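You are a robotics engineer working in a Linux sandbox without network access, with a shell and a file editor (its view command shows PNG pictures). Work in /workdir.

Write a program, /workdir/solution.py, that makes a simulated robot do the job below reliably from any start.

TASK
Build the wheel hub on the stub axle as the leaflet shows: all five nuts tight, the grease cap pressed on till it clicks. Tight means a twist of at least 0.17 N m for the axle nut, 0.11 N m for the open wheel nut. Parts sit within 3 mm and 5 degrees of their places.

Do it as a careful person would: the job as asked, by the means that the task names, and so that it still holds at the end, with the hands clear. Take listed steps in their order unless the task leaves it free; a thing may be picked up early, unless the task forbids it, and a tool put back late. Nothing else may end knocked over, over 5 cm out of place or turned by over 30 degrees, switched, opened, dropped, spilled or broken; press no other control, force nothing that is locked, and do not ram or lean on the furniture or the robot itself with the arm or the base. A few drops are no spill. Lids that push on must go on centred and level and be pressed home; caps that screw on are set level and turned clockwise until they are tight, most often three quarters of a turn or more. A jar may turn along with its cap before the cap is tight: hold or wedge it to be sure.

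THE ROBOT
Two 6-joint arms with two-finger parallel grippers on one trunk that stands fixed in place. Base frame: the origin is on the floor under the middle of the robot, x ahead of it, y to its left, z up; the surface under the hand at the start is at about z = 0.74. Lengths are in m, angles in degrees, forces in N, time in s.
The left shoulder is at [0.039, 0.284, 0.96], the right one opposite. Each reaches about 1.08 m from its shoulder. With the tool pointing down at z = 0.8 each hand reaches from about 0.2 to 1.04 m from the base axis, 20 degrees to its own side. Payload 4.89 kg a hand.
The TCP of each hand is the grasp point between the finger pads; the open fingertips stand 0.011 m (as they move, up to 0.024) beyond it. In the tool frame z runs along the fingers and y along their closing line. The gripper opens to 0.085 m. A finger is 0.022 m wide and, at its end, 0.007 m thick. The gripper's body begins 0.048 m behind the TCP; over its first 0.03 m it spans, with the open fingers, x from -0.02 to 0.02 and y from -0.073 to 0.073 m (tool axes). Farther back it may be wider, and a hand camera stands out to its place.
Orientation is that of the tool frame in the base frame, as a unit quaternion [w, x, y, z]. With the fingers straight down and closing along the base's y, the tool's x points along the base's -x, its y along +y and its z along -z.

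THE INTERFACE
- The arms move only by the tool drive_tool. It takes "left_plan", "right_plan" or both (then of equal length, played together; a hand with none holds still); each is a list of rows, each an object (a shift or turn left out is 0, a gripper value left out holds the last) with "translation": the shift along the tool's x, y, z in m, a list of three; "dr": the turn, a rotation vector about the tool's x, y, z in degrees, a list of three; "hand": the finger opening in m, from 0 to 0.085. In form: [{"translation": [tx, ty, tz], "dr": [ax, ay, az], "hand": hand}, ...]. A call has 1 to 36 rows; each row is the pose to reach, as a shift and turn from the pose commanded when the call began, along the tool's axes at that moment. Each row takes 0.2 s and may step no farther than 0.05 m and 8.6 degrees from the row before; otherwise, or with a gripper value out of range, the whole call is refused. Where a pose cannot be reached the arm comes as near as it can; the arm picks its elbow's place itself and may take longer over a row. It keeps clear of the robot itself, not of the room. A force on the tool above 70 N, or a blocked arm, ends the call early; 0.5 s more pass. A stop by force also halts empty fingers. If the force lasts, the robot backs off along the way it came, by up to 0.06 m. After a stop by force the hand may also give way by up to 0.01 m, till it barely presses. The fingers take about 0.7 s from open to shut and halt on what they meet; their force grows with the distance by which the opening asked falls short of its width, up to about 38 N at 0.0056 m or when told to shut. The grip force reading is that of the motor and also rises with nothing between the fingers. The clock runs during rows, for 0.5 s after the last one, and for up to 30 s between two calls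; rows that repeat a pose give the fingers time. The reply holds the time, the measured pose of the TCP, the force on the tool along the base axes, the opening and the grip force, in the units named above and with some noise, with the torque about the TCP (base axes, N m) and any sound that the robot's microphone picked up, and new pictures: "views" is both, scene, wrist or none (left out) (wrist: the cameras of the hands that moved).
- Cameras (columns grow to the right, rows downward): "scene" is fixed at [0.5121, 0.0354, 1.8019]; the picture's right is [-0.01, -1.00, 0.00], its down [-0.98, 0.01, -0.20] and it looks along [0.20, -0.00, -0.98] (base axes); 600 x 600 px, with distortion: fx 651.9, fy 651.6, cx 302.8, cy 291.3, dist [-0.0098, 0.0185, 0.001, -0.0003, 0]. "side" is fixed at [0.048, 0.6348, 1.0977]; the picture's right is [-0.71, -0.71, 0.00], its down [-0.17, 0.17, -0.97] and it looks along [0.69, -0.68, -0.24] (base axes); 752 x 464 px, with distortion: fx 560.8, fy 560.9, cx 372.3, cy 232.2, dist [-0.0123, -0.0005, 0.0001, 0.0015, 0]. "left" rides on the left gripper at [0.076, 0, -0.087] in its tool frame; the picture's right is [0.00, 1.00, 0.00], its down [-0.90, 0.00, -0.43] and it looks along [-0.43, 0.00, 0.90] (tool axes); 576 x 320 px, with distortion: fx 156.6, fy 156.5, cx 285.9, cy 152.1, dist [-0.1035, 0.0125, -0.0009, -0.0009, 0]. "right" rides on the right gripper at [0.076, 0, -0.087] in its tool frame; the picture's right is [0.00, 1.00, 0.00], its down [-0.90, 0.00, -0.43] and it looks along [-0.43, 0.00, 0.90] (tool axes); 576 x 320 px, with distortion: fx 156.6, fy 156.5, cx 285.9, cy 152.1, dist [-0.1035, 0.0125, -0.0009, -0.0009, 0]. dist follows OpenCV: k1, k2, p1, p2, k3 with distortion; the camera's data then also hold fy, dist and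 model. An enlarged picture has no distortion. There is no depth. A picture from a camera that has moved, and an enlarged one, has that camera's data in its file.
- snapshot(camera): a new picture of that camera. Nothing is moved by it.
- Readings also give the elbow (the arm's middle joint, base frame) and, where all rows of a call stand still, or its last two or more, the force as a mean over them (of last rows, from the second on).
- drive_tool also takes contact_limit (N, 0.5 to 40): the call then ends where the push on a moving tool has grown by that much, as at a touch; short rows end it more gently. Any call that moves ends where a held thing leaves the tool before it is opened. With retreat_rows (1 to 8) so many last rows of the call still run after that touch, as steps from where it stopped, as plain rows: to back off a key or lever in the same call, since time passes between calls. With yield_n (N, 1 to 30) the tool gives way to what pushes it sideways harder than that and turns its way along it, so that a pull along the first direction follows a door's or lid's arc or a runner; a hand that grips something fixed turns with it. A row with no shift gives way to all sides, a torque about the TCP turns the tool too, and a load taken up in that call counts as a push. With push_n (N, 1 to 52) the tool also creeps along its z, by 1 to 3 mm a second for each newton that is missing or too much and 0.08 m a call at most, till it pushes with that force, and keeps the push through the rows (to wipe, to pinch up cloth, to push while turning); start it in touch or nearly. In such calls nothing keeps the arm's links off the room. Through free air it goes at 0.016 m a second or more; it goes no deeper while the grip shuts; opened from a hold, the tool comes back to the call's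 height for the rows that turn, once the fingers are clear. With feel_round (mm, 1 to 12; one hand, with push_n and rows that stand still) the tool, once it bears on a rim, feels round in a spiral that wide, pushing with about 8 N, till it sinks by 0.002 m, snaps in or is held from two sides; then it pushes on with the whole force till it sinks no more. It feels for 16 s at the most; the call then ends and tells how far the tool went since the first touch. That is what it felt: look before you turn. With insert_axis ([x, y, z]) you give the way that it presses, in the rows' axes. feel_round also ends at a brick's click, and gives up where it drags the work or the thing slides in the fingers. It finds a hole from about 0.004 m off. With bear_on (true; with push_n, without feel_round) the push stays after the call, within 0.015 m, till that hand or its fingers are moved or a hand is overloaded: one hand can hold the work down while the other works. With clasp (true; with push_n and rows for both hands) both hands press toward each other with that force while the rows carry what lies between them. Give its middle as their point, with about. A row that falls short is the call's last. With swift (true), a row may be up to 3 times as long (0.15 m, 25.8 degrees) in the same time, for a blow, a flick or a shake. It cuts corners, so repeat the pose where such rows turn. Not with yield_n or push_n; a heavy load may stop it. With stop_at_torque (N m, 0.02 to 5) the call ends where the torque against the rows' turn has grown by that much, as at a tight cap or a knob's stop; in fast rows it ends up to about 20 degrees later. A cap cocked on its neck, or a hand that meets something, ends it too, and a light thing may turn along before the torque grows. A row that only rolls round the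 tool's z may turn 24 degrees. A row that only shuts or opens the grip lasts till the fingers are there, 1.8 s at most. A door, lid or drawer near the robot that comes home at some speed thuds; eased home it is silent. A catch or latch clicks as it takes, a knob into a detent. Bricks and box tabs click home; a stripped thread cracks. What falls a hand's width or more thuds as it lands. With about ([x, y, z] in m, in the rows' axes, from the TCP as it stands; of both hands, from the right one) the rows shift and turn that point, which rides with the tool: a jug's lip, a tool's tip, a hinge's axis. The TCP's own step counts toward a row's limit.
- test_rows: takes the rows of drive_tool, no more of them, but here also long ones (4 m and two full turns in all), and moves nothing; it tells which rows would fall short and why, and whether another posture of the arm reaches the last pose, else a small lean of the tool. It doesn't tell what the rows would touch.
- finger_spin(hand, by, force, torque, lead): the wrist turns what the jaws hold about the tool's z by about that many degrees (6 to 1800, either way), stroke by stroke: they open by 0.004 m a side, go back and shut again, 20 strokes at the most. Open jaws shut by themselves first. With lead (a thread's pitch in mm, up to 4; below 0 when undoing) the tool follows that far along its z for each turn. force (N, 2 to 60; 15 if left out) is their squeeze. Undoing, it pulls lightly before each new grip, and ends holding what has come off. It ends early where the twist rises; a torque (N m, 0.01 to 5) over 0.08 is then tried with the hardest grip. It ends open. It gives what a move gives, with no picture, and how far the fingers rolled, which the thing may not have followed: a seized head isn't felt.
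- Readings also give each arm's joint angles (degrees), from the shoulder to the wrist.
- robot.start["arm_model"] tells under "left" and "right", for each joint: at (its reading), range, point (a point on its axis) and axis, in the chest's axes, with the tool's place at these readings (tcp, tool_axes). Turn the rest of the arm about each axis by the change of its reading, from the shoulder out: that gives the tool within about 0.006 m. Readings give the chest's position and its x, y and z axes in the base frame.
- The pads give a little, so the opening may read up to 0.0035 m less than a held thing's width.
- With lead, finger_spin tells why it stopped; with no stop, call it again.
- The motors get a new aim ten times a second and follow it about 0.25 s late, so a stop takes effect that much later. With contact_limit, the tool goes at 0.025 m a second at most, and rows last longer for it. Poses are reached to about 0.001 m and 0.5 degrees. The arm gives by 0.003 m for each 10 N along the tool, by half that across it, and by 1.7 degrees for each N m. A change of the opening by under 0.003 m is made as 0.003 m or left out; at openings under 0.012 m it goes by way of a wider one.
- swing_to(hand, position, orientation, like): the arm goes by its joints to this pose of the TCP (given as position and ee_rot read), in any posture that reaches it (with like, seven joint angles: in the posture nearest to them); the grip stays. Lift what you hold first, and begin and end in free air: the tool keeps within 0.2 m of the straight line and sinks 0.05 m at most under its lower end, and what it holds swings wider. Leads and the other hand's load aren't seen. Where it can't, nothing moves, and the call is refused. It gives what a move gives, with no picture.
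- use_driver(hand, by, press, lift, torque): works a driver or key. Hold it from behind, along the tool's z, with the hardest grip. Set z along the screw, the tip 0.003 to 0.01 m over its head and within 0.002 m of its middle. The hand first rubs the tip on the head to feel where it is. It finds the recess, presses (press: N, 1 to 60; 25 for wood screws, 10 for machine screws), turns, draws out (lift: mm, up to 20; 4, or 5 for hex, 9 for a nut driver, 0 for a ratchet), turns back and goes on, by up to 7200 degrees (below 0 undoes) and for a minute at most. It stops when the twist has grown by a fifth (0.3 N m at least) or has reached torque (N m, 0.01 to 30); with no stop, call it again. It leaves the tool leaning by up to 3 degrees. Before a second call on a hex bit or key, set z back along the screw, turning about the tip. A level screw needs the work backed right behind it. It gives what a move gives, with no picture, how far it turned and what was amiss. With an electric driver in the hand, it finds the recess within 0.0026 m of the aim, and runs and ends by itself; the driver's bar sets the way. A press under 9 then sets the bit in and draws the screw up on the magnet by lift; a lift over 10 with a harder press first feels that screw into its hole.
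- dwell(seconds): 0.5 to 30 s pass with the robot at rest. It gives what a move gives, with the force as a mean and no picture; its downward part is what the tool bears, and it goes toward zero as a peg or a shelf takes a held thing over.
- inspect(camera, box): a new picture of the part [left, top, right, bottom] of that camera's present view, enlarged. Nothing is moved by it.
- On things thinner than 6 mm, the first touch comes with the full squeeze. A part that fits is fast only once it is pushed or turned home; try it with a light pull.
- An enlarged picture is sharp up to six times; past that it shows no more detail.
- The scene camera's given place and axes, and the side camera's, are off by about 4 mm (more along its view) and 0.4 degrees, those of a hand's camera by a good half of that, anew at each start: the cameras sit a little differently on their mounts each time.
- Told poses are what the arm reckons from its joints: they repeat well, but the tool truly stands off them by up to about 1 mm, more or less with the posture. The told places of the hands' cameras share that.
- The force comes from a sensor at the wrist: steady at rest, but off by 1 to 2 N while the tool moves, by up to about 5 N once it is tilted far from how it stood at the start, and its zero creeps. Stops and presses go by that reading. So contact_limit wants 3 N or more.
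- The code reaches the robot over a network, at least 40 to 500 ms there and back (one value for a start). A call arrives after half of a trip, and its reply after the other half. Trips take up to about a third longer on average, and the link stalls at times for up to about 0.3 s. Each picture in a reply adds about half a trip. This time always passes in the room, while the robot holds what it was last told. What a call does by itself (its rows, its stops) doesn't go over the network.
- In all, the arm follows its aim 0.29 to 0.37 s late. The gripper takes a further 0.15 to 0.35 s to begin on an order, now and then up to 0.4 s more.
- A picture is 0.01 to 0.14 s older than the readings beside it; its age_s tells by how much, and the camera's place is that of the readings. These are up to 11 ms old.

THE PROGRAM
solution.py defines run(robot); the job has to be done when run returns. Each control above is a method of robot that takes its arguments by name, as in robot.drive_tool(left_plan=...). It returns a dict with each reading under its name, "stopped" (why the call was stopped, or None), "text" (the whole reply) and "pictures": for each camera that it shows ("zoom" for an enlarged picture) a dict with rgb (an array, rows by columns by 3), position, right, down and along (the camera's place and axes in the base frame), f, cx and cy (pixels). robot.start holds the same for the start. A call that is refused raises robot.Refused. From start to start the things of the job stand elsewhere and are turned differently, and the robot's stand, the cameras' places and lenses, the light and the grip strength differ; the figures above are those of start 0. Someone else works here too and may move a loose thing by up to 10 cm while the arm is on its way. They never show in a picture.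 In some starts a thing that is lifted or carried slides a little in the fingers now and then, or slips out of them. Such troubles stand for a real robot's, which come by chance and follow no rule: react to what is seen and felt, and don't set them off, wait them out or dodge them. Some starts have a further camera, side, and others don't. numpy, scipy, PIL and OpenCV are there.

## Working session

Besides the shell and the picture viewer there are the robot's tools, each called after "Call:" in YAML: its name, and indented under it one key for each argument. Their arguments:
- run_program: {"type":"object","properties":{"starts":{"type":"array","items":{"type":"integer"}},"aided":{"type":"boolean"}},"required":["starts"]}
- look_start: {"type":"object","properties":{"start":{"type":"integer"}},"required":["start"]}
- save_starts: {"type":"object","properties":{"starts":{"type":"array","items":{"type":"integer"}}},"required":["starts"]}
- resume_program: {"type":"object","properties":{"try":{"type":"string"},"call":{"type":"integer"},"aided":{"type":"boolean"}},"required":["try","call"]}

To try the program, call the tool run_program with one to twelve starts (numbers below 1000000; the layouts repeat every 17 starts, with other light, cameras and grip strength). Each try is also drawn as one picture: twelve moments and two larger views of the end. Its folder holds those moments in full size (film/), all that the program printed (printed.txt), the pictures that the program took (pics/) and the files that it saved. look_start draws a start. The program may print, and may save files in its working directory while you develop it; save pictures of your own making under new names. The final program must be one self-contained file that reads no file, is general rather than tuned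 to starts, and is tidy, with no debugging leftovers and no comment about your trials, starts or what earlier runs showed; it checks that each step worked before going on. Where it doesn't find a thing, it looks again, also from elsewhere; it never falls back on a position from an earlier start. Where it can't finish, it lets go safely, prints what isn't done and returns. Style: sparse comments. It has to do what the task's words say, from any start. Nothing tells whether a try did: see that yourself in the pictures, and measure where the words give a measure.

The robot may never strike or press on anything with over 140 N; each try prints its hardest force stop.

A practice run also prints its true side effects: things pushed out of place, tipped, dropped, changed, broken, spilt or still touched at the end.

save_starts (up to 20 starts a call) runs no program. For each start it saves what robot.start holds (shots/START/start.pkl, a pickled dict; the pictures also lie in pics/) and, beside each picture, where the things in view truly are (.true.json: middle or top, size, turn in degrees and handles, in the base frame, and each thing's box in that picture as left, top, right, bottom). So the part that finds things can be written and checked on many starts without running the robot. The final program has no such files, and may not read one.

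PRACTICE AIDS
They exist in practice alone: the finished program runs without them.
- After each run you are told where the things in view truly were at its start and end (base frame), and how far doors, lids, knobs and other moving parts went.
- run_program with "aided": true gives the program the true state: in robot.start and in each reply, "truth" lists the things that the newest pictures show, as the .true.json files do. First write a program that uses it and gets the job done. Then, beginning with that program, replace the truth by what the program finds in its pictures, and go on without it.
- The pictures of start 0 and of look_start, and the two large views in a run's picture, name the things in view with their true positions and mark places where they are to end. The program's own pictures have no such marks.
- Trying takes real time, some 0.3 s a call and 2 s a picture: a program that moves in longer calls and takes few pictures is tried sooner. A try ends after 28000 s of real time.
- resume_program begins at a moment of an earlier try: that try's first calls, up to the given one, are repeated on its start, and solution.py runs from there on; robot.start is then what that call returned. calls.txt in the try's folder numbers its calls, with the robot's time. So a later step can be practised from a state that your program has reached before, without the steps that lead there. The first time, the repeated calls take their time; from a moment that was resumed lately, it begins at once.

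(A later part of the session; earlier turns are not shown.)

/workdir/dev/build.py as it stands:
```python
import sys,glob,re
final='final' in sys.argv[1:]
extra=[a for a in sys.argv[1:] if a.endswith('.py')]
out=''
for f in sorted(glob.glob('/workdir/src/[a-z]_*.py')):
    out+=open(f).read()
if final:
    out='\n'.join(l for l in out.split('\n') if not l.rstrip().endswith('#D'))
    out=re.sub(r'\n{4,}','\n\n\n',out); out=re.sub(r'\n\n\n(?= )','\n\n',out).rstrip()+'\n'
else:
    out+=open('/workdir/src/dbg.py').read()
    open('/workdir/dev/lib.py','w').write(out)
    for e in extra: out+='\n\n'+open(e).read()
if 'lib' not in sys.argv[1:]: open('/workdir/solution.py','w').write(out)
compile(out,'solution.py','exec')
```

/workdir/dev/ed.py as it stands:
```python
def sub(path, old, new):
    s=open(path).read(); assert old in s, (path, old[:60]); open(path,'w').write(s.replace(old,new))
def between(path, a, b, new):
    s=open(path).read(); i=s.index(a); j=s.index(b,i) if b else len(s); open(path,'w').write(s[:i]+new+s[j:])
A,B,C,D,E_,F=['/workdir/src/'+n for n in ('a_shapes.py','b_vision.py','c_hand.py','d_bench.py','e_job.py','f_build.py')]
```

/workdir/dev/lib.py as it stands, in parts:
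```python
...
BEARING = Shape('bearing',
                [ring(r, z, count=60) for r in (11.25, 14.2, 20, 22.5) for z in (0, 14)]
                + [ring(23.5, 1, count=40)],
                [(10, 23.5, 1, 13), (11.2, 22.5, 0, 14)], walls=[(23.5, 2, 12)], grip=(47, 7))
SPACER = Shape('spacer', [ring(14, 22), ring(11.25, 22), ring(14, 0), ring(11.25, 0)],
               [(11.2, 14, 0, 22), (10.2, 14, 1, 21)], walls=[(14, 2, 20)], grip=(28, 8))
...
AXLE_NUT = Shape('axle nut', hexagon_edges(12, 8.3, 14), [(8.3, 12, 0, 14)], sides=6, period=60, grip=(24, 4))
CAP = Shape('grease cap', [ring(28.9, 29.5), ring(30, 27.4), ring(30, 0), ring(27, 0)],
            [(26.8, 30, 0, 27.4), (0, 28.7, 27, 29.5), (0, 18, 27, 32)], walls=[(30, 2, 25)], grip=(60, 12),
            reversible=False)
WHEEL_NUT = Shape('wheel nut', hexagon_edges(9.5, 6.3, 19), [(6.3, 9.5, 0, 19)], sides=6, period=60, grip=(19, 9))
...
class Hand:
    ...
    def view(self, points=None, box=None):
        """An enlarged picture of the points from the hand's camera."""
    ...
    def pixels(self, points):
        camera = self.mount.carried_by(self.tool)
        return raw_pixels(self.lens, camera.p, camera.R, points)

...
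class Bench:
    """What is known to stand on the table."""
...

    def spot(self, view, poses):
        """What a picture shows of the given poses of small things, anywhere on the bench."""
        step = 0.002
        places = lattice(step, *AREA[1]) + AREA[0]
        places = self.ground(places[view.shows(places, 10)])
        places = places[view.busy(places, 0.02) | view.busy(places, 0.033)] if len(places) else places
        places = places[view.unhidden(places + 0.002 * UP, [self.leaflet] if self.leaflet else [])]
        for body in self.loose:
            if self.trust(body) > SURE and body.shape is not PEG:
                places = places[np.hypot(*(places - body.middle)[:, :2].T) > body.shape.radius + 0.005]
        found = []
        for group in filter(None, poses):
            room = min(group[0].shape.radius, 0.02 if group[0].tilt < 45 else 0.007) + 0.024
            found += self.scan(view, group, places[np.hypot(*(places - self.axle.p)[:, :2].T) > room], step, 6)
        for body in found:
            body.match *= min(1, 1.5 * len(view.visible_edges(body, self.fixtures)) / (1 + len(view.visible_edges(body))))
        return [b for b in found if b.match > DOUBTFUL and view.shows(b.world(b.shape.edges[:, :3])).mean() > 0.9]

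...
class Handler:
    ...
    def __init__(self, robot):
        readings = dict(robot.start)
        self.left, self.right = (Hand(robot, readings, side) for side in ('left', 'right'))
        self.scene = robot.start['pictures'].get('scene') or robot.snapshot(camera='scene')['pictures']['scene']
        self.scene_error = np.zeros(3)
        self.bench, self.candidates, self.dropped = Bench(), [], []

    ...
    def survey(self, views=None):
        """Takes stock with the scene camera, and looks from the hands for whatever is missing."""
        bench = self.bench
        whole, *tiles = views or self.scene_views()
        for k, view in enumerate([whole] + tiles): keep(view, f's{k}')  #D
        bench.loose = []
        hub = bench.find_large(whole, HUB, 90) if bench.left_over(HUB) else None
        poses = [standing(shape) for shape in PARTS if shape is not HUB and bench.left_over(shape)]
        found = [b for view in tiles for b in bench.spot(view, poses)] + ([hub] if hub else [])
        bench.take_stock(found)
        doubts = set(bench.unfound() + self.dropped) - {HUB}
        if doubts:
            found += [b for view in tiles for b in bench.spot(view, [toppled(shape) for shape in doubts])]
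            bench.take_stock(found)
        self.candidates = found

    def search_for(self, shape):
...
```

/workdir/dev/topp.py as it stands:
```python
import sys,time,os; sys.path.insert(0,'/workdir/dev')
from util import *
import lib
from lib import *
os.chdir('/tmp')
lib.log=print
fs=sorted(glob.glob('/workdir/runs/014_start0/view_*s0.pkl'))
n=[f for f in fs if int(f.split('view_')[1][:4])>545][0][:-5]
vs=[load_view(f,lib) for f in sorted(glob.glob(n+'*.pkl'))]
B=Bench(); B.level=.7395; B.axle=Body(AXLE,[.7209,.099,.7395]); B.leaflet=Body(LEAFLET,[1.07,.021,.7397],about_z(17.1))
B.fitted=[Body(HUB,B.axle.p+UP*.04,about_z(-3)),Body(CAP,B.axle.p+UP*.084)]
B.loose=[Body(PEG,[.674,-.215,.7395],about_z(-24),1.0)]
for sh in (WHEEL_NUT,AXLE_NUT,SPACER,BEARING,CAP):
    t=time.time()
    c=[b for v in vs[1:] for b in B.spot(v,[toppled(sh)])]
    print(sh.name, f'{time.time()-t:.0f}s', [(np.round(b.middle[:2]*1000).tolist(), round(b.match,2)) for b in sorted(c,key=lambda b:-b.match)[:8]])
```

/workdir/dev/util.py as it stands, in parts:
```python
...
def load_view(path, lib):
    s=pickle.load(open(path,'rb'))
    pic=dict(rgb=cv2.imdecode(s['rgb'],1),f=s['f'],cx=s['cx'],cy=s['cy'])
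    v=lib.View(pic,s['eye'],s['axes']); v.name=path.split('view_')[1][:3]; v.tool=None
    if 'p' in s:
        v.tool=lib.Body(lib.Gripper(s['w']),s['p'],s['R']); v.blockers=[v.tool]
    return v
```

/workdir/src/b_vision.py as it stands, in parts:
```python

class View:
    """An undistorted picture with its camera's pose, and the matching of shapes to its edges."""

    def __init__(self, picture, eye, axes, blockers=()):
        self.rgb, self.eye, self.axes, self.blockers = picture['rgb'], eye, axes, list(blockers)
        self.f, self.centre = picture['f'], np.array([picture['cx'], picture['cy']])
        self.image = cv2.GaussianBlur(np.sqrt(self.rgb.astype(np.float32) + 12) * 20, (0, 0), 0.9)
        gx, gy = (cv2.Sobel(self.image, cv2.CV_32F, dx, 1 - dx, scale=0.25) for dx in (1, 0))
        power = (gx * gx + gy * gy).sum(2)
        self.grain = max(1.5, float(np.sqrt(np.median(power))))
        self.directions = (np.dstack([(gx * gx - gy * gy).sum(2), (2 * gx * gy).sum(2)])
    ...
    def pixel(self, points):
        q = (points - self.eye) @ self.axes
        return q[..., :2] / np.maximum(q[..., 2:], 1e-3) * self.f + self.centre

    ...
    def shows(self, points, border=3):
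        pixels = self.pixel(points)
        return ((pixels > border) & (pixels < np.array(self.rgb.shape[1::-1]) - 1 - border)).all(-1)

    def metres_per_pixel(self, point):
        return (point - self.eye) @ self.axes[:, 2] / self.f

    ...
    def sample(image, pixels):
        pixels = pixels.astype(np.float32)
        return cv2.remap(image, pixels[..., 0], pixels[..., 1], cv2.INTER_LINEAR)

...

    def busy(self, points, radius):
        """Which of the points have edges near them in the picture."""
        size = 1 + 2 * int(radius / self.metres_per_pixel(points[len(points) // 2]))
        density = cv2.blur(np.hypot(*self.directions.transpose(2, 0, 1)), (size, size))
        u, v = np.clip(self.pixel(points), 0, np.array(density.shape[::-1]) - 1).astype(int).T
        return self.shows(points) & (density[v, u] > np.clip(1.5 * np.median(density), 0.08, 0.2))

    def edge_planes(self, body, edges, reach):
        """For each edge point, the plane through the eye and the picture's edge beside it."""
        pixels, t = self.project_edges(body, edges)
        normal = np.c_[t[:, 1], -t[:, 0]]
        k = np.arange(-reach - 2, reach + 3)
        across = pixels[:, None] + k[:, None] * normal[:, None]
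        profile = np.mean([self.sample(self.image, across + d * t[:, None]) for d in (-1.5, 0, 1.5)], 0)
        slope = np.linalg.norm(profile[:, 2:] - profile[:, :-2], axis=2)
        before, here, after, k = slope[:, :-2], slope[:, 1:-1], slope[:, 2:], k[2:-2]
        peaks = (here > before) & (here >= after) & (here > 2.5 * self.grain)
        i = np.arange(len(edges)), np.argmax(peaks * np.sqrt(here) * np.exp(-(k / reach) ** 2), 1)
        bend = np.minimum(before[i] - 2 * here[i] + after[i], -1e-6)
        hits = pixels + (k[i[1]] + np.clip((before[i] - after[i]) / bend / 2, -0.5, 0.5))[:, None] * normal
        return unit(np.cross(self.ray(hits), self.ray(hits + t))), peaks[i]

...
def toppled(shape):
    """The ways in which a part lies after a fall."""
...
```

```bash
cd /workdir && python3 - <<'E'
import sys; sys.path.insert(0,'/workdir/dev')
from ed import *
between(B,"        k = np.arange(-reach - 2, reach + 3)","        i = np.arange(len(edges)), np.argmax",'''        k = np.arange(-reach - 4, reach + 5)
        across = pixels[:, None] + k[:, None] * normal[:, None]
        profile = np.mean([self.sample(self.image, across + d * t[:, None]) for d in (-1.5, 0, 1.5)], 0)
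        slope = np.linalg.norm(profile[:, 2:] - profile[:, :-2], axis=2)
        before, here, after, k = slope[:, 2:-4], slope[:, 3:-3], slope[:, 4:-2], k[4:-4]
        beside = np.maximum(np.minimum(slope[:, :-6], slope[:, 1:-5]), np.minimum(slope[:, 5:-1], slope[:, 6:]))
        peaks = (here > before) & (here >= after) & (here > 2.5 * self.grain) & (here > SHARP * beside)
''')
sub(B,"\n\nclass View:","\nSHARP = float(__import__('os').environ.get('SHARP', 0))\n\nclass View:")
between(B,"    def busy(","    def edge_planes",'''    def busy(self, points, radius, earlier=None):
        """Which of the points have edges near them, or new ones since an earlier picture."""
        size = 1 + 2 * int(radius / self.metres_per_pixel(points[len(points) // 2]))
        field = self.directions - earlier.directions if earlier else self.directions
        density = cv2.blur(np.hypot(field[..., 0], field[..., 1]), (size, size))
        u, v = np.clip(self.pixel(points), 0, np.array(density.shape[::-1]) - 1).astype(int).T
        return self.shows(points) & (density[v, u] > np.clip(1.5 * np.median(density), 0.08, 0.2))

''')
sub(D,"def spot(self, view, poses):","def spot(self, view, poses, earlier=None):")
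sub(D,"places[view.busy(places, 0.02) | view.busy(places, 0.033)]","places[view.busy(places, 0.015, earlier) | view.busy(places, 0.033, earlier)]")
sub(E_,'''            found += [b for view in tiles for b in bench.spot(view, [toppled(shape) for shape in doubts])]
''','''            found += [b for view, earlier in zip(tiles, self.first_tiles or [None] * len(tiles))
                      for b in bench.spot(view, [toppled(shape) for shape in doubts], earlier)]
''')
sub(E_,"        self.candidates = found\n","        self.candidates, self.first_tiles = found, self.first_tiles or tiles\n")
sub(E_,"self.bench, self.candidates, self.dropped = Bench(), [], []","self.bench, self.candidates, self.dropped, self.first_tiles = Bench(), [], [], []")
s=open('dev/topp.py').read()
s=s.replace("B=Bench();","old=[load_view(f,lib) for f in sorted(glob.glob(fs[0][:-5]+'*.pkl'))]\nB=Bench();").replace("for v in vs[1:] for b in B.spot(v,[toppled(sh)])","for v,o in zip(vs[1:],old[1:]) for b in B.spot(v,[toppled(sh)],o if 'o' in sys.argv else None)").replace("(WHEEL_NUT,AXLE_NUT,SPACER,BEARING,CAP)","(WHEEL_NUT,AXLE_NUT)")
open('dev/topp.py','w').write(s)
E
python3 dev/build.py lib; for s in 0 1.3 1.6; do echo SHARP $s; SHARP=$s python3 dev/topp.py;  done; SHARP=1.3 python3 dev/topp.py o
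(SHARP=0 python3 dev/scan3.py s 17 18 19 20 21 22 > /tmp/s0.txt & SHARP=1.4 python3 dev/scan3.py s 17 18 19 20 21 22 > /tmp/s1.txt; wait); cut -c1-200 /tmp/s0.txt; echo; cut -c1-200 /tmp/s1.txt
```

```text
SHARP 0
wheel nut 3s [([493.0, 500.0], 0.91), ([581.0, -159.0], 0.87), ([581.0, -159.0], 0.82), ([492.0, 289.0], 0.74), ([678.0, -192.0], 0.72), ([492.0, 290.0], 0.72), ([664.0, -186.0], 0.71), ([684.0, -195.0], 0.71)]
axle nut 3s [([495.0, 494.0], 0.81), ([493.0, 95.0], 0.79), ([495.0, 476.0], 0.78), ([494.0, 287.0], 0.77), ([494.0, 287.0], 0.75), ([699.0, -199.0], 0.67), ([666.0, -184.0], 0.66), ([666.0, -184.0], 0.65)]
SHARP 1.3
wheel nut 3s [([492.0, 289.0], 0.74), ([492.0, 291.0], 0.72), ([581.0, -159.0], 0.61), ([493.0, 500.0], 0.59), ([581.0, -159.0], 0.59), ([712.0, 25.0], 0.58), ([724.0, 170.0], 0.58), ([712.0, 25.0], 0.57)]
axle nut 2s [([494.0, 287.0], 0.76), ([494.0, 287.0], 0.74), ([495.0, 476.0], 0.7), ([493.0, 95.0], 0.66), ([495.0, 494.0], 0.57), ([788.0, 94.0], 0.46)]
SHARP 1.6
wheel nut 3s [([492.0, 287.0], 0.72), ([492.0, 290.0], 0.7), ([495.0, 500.0], 0.64), ([712.0, 25.0], 0.58), ([712.0, 25.0], 0.57), ([581.0, -159.0], 0.55), ([581.0, -159.0], 0.54), ([724.0, 170.0], 0.49)]
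axle nut 3s [([494.0, 287.0], 0.69), ([494.0, 286.0], 0.68), ([497.0, 495.0], 0.68), ([493.0, 95.0], 0.6), ([495.0, 477.0], 0.57)]
wheel nut 2s [([581.0, -159.0], 0.61), ([493.0, 500.0], 0.59), ([581.0, -159.0], 0.59), ([712.0, 25.0], 0.58), ([724.0, 170.0], 0.58), ([712.0, 25.0], 0.57), ([725.0, 169.0], 0.51)]
axle nut 3s [([495.0, 496.0], 0.58), ([788.0, 94.0], 0.46)]
17 13+22s [0.93, 0.82, 0.86] 11 grease:0.83 bearin:0.84 bearin:0.83 axle n:0.87 | FALSE 14 peg:0.60@0.05 peg:0.59@0.04 peg:0.56@0.04 wheel :0.54@0.32
18 13+23s [0.93, 1.0, 0.85] 11 grease:0.86 wheel :0.92 bearin:0.79 bearin:0.78 | FALSE 23 peg:0.66@0.04 peg:0.62@0.04 peg:0.61@0.05 peg:0.61@0.05
19 11+28s [0.91, 0.95, 0.81] 11 wheel :0.94 axle n:0.91 bearin:0.81 bearin:0.80 | FALSE 41 peg:0.68@0.04 peg:0.68@0.04 peg:0.66@0.05 wheel :0.64@0.23
20 5+14s [0.91, 0.91, 0.82] 11 wheel :0.94 axle n:0.93 bearin:0.85 bearin:0.79 | FALSE 32 peg:0.62@0.05 peg:0.61@0.04 peg:0.61@0.04 wheel :0.60@0.20
21 5+14s [0.91, 0.98, 0.81] 11 grease:0.83 bearin:0.83 wheel :0.86 bearin:0.79 | FALSE 17 peg:0.64@0.04 peg:0.62@0.05 peg:0.62@0.04 peg:0.62@0.04
22 6+14s [0.91, 1.0, 0.83] 11 grease:0.87 axle n:0.87 bearin:0.80 bearin:0.79 | FALSE 12 peg:0.65@0.04 peg:0.62@0.04 peg:0.61@0.05 wheel :0.54@0.23

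17 13+20s [0.76, 0.79, 0.73] 11 bearin:0.82 axle n:0.84 grease:0.77 bearin:0.79 | FALSE 7 peg:0.59@0.04 peg:0.58@0.04 peg:0.48@0.25 peg:0.48@0.26
18 15+22s [0.79, 0.99, 0.68] 11 wheel :0.89 bearin:0.76 bearin:0.76 grease:0.69 | FALSE 6 peg:0.64@0.04 peg:0.63@0.04 peg:0.57@0.05 peg:0.55@0.05Traceback (most recent call last):
  File "/workdir/dev/scan3.py", line 21, in <module>
    B.take_stock(c+[hub]); k=[b for b in B.loose if b.shape is not HUB]; rest=[b for b in c if all(gap(b.middle,t["centre"])>0.03 for t in T)]
    ~~~~~~~~~~~~^^^^^^^^^
  File "/workdir/dev/lib.py", line 811, in take_stock
    for body in sorted(candidates, key=lambda b: -self.trust(b) - 4 * b.shape.radius):
                ~~~~~~^^^^^^^^^^^^^^^^^^^^^^^^^^^^^^^^^^^^^^^^^^^^^^^^^^^^^^^^^^^^^^^
  File "/workdir/dev/lib.py", line 811, in <lambda>
    for body in sorted(candidates, key=lambda b: -self.trust(b) - 4 * b.shape.radius):
                                                  ~~~~~~~~~~^^^
  File "/workdir/dev/lib.py", line 806, in trust
    return body.match - 0.25 * sum(b.shape is body.shape and gap(b.middle, body.middle) < 0.012 for b in self.phantoms)
           ^^^^^^^^^^
AttributeError: 'NoneType' object has no attribute 'match'
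```

```bash
cd /workdir && wc -l src/*.py && cat src/b_vision.py
```

```text
  280 src/a_shapes.py
  221 src/b_vision.py
  201 src/c_hand.py
  191 src/d_bench.py
   41 src/dbg.py
  223 src/e_job.py
  232 src/f_build.py
 1389 total

SHARP = float(__import__('os').environ.get('SHARP', 0))

class View:
    """An undistorted picture with its camera's pose, and the matching of shapes to its edges."""

    def __init__(self, picture, eye, axes, blockers=()):
        self.rgb, self.eye, self.axes, self.blockers = picture['rgb'], eye, axes, list(blockers)
        self.f, self.centre = picture['f'], np.array([picture['cx'], picture['cy']])
        self.image = cv2.GaussianBlur(np.sqrt(self.rgb.astype(np.float32) + 12) * 20, (0, 0), 0.9)
        gx, gy = (cv2.Sobel(self.image, cv2.CV_32F, dx, 1 - dx, scale=0.25) for dx in (1, 0))
        power = (gx * gx + gy * gy).sum(2)
        self.grain = max(1.5, float(np.sqrt(np.median(power))))
        self.directions = (np.dstack([(gx * gx - gy * gy).sum(2), (2 * gx * gy).sum(2)])
                           / (power + (4 * self.grain) ** 2)[..., None])

    def pixel(self, points):
        q = (points - self.eye) @ self.axes
        return q[..., :2] / np.maximum(q[..., 2:], 1e-3) * self.f + self.centre

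    def ray(self, pixels):
        flat = (pixels - self.centre) / self.f
        return np.concatenate([flat, np.ones_like(flat[..., :1])], -1) @ self.axes.T

    def at_height(self, pixels, z):
        rays = self.ray(np.asarray(pixels, float))
        return self.eye + rays * (z - self.eye[2]) / rays[..., 2:]

    def shows(self, points, border=3):
        pixels = self.pixel(points)
        return ((pixels > border) & (pixels < np.array(self.rgb.shape[1::-1]) - 1 - border)).all(-1)

    def metres_per_pixel(self, point):
        return (point - self.eye) @ self.axes[:, 2] / self.f

    @staticmethod
    def sample(image, pixels):
        pixels = pixels.astype(np.float32)
        return cv2.remap(image, pixels[..., 0], pixels[..., 1], cv2.INTER_LINEAR)

    def unhidden(self, points, bodies):
        clear, sights = self.shows(points), unit(self.eye - points)
        for body in list(bodies) + self.blockers:
            size = np.hypot(body.shape.radius, body.shape.height)
            near = clear & (np.linalg.norm(np.cross(body.p - points, sights), axis=1) < size)
            if near.any():
                far = np.linalg.norm(body.p - points[near], axis=1).max() + size
                steps = np.geomspace(6e-4, min(far, 0.33), 40 if far < 0.1 else 56)[:, None]
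                rays = body.local(points[near])[:, None] + steps * (sights[near] @ body.R)[:, None]
                clear[near] = ~body.shape.contains(rays).any(1)
        return clear

    def visible_edges(self, body, others=()):
        edges = body.shape.outline(body.local(self.eye))
        itself = [body] if isinstance(body.shape, Shape) else []
        return edges[self.unhidden(body.world(edges[:, :3]), itself + list(others))]

    def project_edges(self, body, edges):
        points = body.world(edges[:, :3])
        pixels = self.pixel(points)
        return pixels, unit(self.pixel(points + 1e-4 * edges[:, 3:] @ body.R.T) - pixels)

    def search(self, poses, shifts, step, others=(), count=1):
        """The best few of the given poses under the given shifts, by how the picture's edges run."""
        blur = max(1.0, 0.6 * step / self.metres_per_pixel(poses[0].p))
        field = cv2.GaussianBlur(self.directions, (0, 0), blur)
        scores = np.zeros((len(poses), len(shifts)))
        moves = (shifts @ self.axes).astype(np.float32)
        for i, body in enumerate(poses):
            edges = self.visible_edges(body, others)
            if len(edges) < 20:
                continue
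            edges = edges[::1 + len(edges) // (260 if len(shifts) * len(poses) < 30000 else 110)]
            _, t = self.project_edges(body, edges)
            wanted = np.c_[t[:, 1] ** 2 - t[:, 0] ** 2, -2 * t[:, 0] * t[:, 1]]
            wanted = (wanted - wanted.mean(0)).astype(np.float32).ravel()
            points = ((body.world(edges[:, :3]) - self.eye) @ self.axes).astype(np.float32)
            for k in range(0, len(shifts), 4000):
                x, y, z = (points[:, j] + moves[k:k + 4000, j, None] for j in range(3))
                scale = np.float32(self.f) / np.maximum(z, 1e-3)
                seen = cv2.remap(field, x * scale + float(self.centre[0]), y * scale + float(self.centre[1]),
                                 cv2.INTER_LINEAR)
                scores[i, k:k + 4000] = seen.reshape(len(x), -1) @ wanted / len(edges)
        which, scores, best = scores.argmax(0), scores.max(0), []
        while len(best) < count and (not best or scores.max() > 0.12):
            k = np.argmax(scores)
            body = poses[which[k]]
            best.append(Body(body.shape, body.p + shifts[k], body.R, scores[k]))
            scores[np.linalg.norm(shifts - shifts[k], axis=1) < 0.01] = 0
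        return best

    def busy(self, points, radius, earlier=None):
        """Which of the points have edges near them, or new ones since an earlier picture."""
        size = 1 + 2 * int(radius / self.metres_per_pixel(points[len(points) // 2]))
        field = self.directions - earlier.directions if earlier else self.directions
        density = cv2.blur(np.hypot(field[..., 0], field[..., 1]), (size, size))
        u, v = np.clip(self.pixel(points), 0, np.array(density.shape[::-1]) - 1).astype(int).T
        return self.shows(points) & (density[v, u] > np.clip(1.5 * np.median(density), 0.08, 0.2))

    def edge_planes(self, body, edges, reach):
        """For each edge point, the plane through the eye and the picture's edge beside it."""
        pixels, t = self.project_edges(body, edges)
        normal = np.c_[t[:, 1], -t[:, 0]]
        k = np.arange(-reach - 4, reach + 5)
        across = pixels[:, None] + k[:, None] * normal[:, None]
        profile = np.mean([self.sample(self.image, across + d * t[:, None]) for d in (-1.5, 0, 1.5)], 0)
        slope = np.linalg.norm(profile[:, 2:] - profile[:, :-2], axis=2)
        before, here, after, k = slope[:, 2:-4], slope[:, 3:-3], slope[:, 4:-2], k[4:-4]
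        beside = np.maximum(np.minimum(slope[:, :-6], slope[:, 1:-5]), np.minimum(slope[:, 5:-1], slope[:, 6:]))
        peaks = (here > before) & (here >= after) & (here > 2.5 * self.grain) & (here > SHARP * beside)
        i = np.arange(len(edges)), np.argmax(peaks * np.sqrt(here) * np.exp(-(k / reach) ** 2), 1)
        bend = np.minimum(before[i] - 2 * here[i] + after[i], -1e-6)
        hits = pixels + (k[i[1]] + np.clip((before[i] - after[i]) / bend / 2, -0.5, 0.5))[:, None] * normal
        return unit(np.cross(self.ray(hits), self.ray(hits + t))), peaks[i]

    def fit(self, body, shift_spread, turn_spread, others=(), reaches=(6, 4, 3, 2, 2)):
        """Refines a pose; the spreads (m, degrees, by base axis) say how far it may be off."""
        start, body = body, Body(body.shape, body.p, body.R)
        stiffness = 4 / np.r_[np.ones(3) * shift_spread, np.radians(np.ones(3) * turn_spread)] ** 2
        scale = self.metres_per_pixel(body.p)
        for reach in reaches:
            edges = self.visible_edges(body, others)
            if len(edges) < 20:
                return Body(body.shape, body.p, body.R)
            planes, found = self.edge_planes(body, edges, reach)
            for _ in range(4):
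                arms = edges[:, :3] @ body.R.T
                error = ((arms + body.p - self.eye) * planes).sum(1) / scale
                J = np.c_[planes, np.cross(arms, planes)] / scale
                weight = found / (1 + (4 * error / reach) ** 2)
                strayed = np.r_[body.p - start.p, rotvec_of(body.R @ start.R.T)]
                step = -np.linalg.solve(J.T @ (J * weight[:, None]) + np.diag(stiffness),
                                        J.T @ (weight * error) + stiffness * strayed)
                body.p, body.R = body.p + step[:3], turned(step[3:]) @ body.R
            body.match = float(np.mean(found & (np.abs(error) < 1.2)))
        return body

    def refine(self, body, margin, span, others=(), height_spread=0.002, lean_spread=0.3):
        """Searches closely round a pose, and fits the best one."""
        step = max(0.6 * MM, margin / 15, self.metres_per_pixel(body.p))
        poses = yaws(body, min(span, body.shape.period), np.degrees(1.5 * step / body.shape.radius))
        best = self.search(poses, lattice(step, margin, margin), step, others)[0]
        return self.fit(best, (0.003, 0.003, height_spread), (lean_spread, lean_spread, 8), others)

    def draw(self, bodies, name, others=()):  #D
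        im = self.rgb[:, :, ::-1].copy()  #D
        for b in bodies:  #D
            for u in self.pixel(b.world(self.visible_edges(b, others)[:, :3])):  #D
                im[int(round(u[1])), int(round(u[0]))] = (0, 255, 0)  #D
        cv2.putText(im, name, (3, 14), 0, 0.5, (0, 255, 255), 1)  #D
        cv2.imwrite(f'dbg_{name}.jpg', im, [1, 92])  #D
        return im  #D


def lattice(step, x, y, z=0.0):
    axes = [np.arange(-round(r / step), round(r / step) + 1) * step for r in (x, y, z)]
    return np.stack(np.meshgrid(*axes), -1).reshape(-1, 3)


def yaws(body, span, step):
    """The body, and its like at other turns about its axis."""
    count = max(1, round(span / np.clip(step, 1.5, 8)))
    return [Body(body.shape, body.p, body.R @ about_z(span * ((k + 0.5) / count - 0.5))) for k in range(count)]


def standing(shape):
    return yaws(Body(shape, np.zeros(3)), shape.period, 8)


def toppled(shape):
    """The ways in which a part lies after a fall."""
    lying = Body(shape, np.zeros(3), turned((0, np.pi / 2, 0)))
    poses = [lying.turned(about_z(a)) for a in range(0, 180 if shape.reversible else 360, 10)]
    poses = poses if shape.height > shape.radius / 2 else []
    if not shape.reversible:
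        poses.append(Body(shape, np.zeros(3), DOWN))
    return [body.resting_on(np.zeros(3)) for body in poses]


def leaning(shape):
    """The ways in which a part stands with one side on something else."""
    return [body.turned(turned(about_z(a) @ [np.radians(lean), 0, 0])).resting_on(np.zeros(3))
            for body in standing(shape)[::3] for lean in (12, 25) for a in range(0, 360, 30)]


def camera_axes(picture):
    u, _, vt = np.linalg.svd(np.array([picture['right'], picture['down'], picture['along']]).T)
    return u @ vt


def raw_pixels(lens, eye, axes, points):
    """Where points lie in a camera's own, distorted picture."""
    q = (points - eye) @ axes
    flat = q[:, :2] / np.maximum(q[:, 2:], 1e-3)
    r2 = np.minimum((flat ** 2).sum(1, keepdims=True), 6)
    k1, k2 = lens.get('dist', (0, 0))[:2]
    return flat * (1 + k1 * r2 + k2 * r2 ** 2) * lens['f'] + (lens['cx'], lens['cy'])


def box_round(lens, pixels):
    """A box of the picture's proportions round the pixels, enlarging six times at most."""
    size = np.array(lens['rgb'].shape[1::-1], float)
    low, high = pixels.min(0), pixels.max(0)
    half = size * np.clip(((high - low) / size).max(), 1 / 6, 1) / 2
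    middle = np.clip((low + high) / 2, half, size - half)
    return [int(round(v)) for v in np.r_[middle - half, middle + half]]


def tile_boxes(lens, pixels):
    """Overlapping boxes that show all the pixels three times enlarged."""
    size = np.array(lens['rgb'].shape[1::-1], float)
    pixels = pixels[((pixels > 0) & (pixels < size)).all(1)]
    if not len(pixels):
        return []
    span, high = size / 3, pixels.max(0)
    low = np.minimum(pixels.min(0), size - span)
    counts = np.maximum(1, np.ceil((high - low - span) / (0.75 * span)) + 1).astype(int)
    lefts, tops = (np.linspace(low[i], max(low[i], high[i] - span[i]), counts[i]) for i in (0, 1))
    corners = [np.array([u, v]) for u in lefts for v in tops]
    return [[int(v) for v in np.r_[c, c + span]] for c in corners
            if (np.abs(pixels - c - span / 2) < 0.4 * span).all(1).any()]
```

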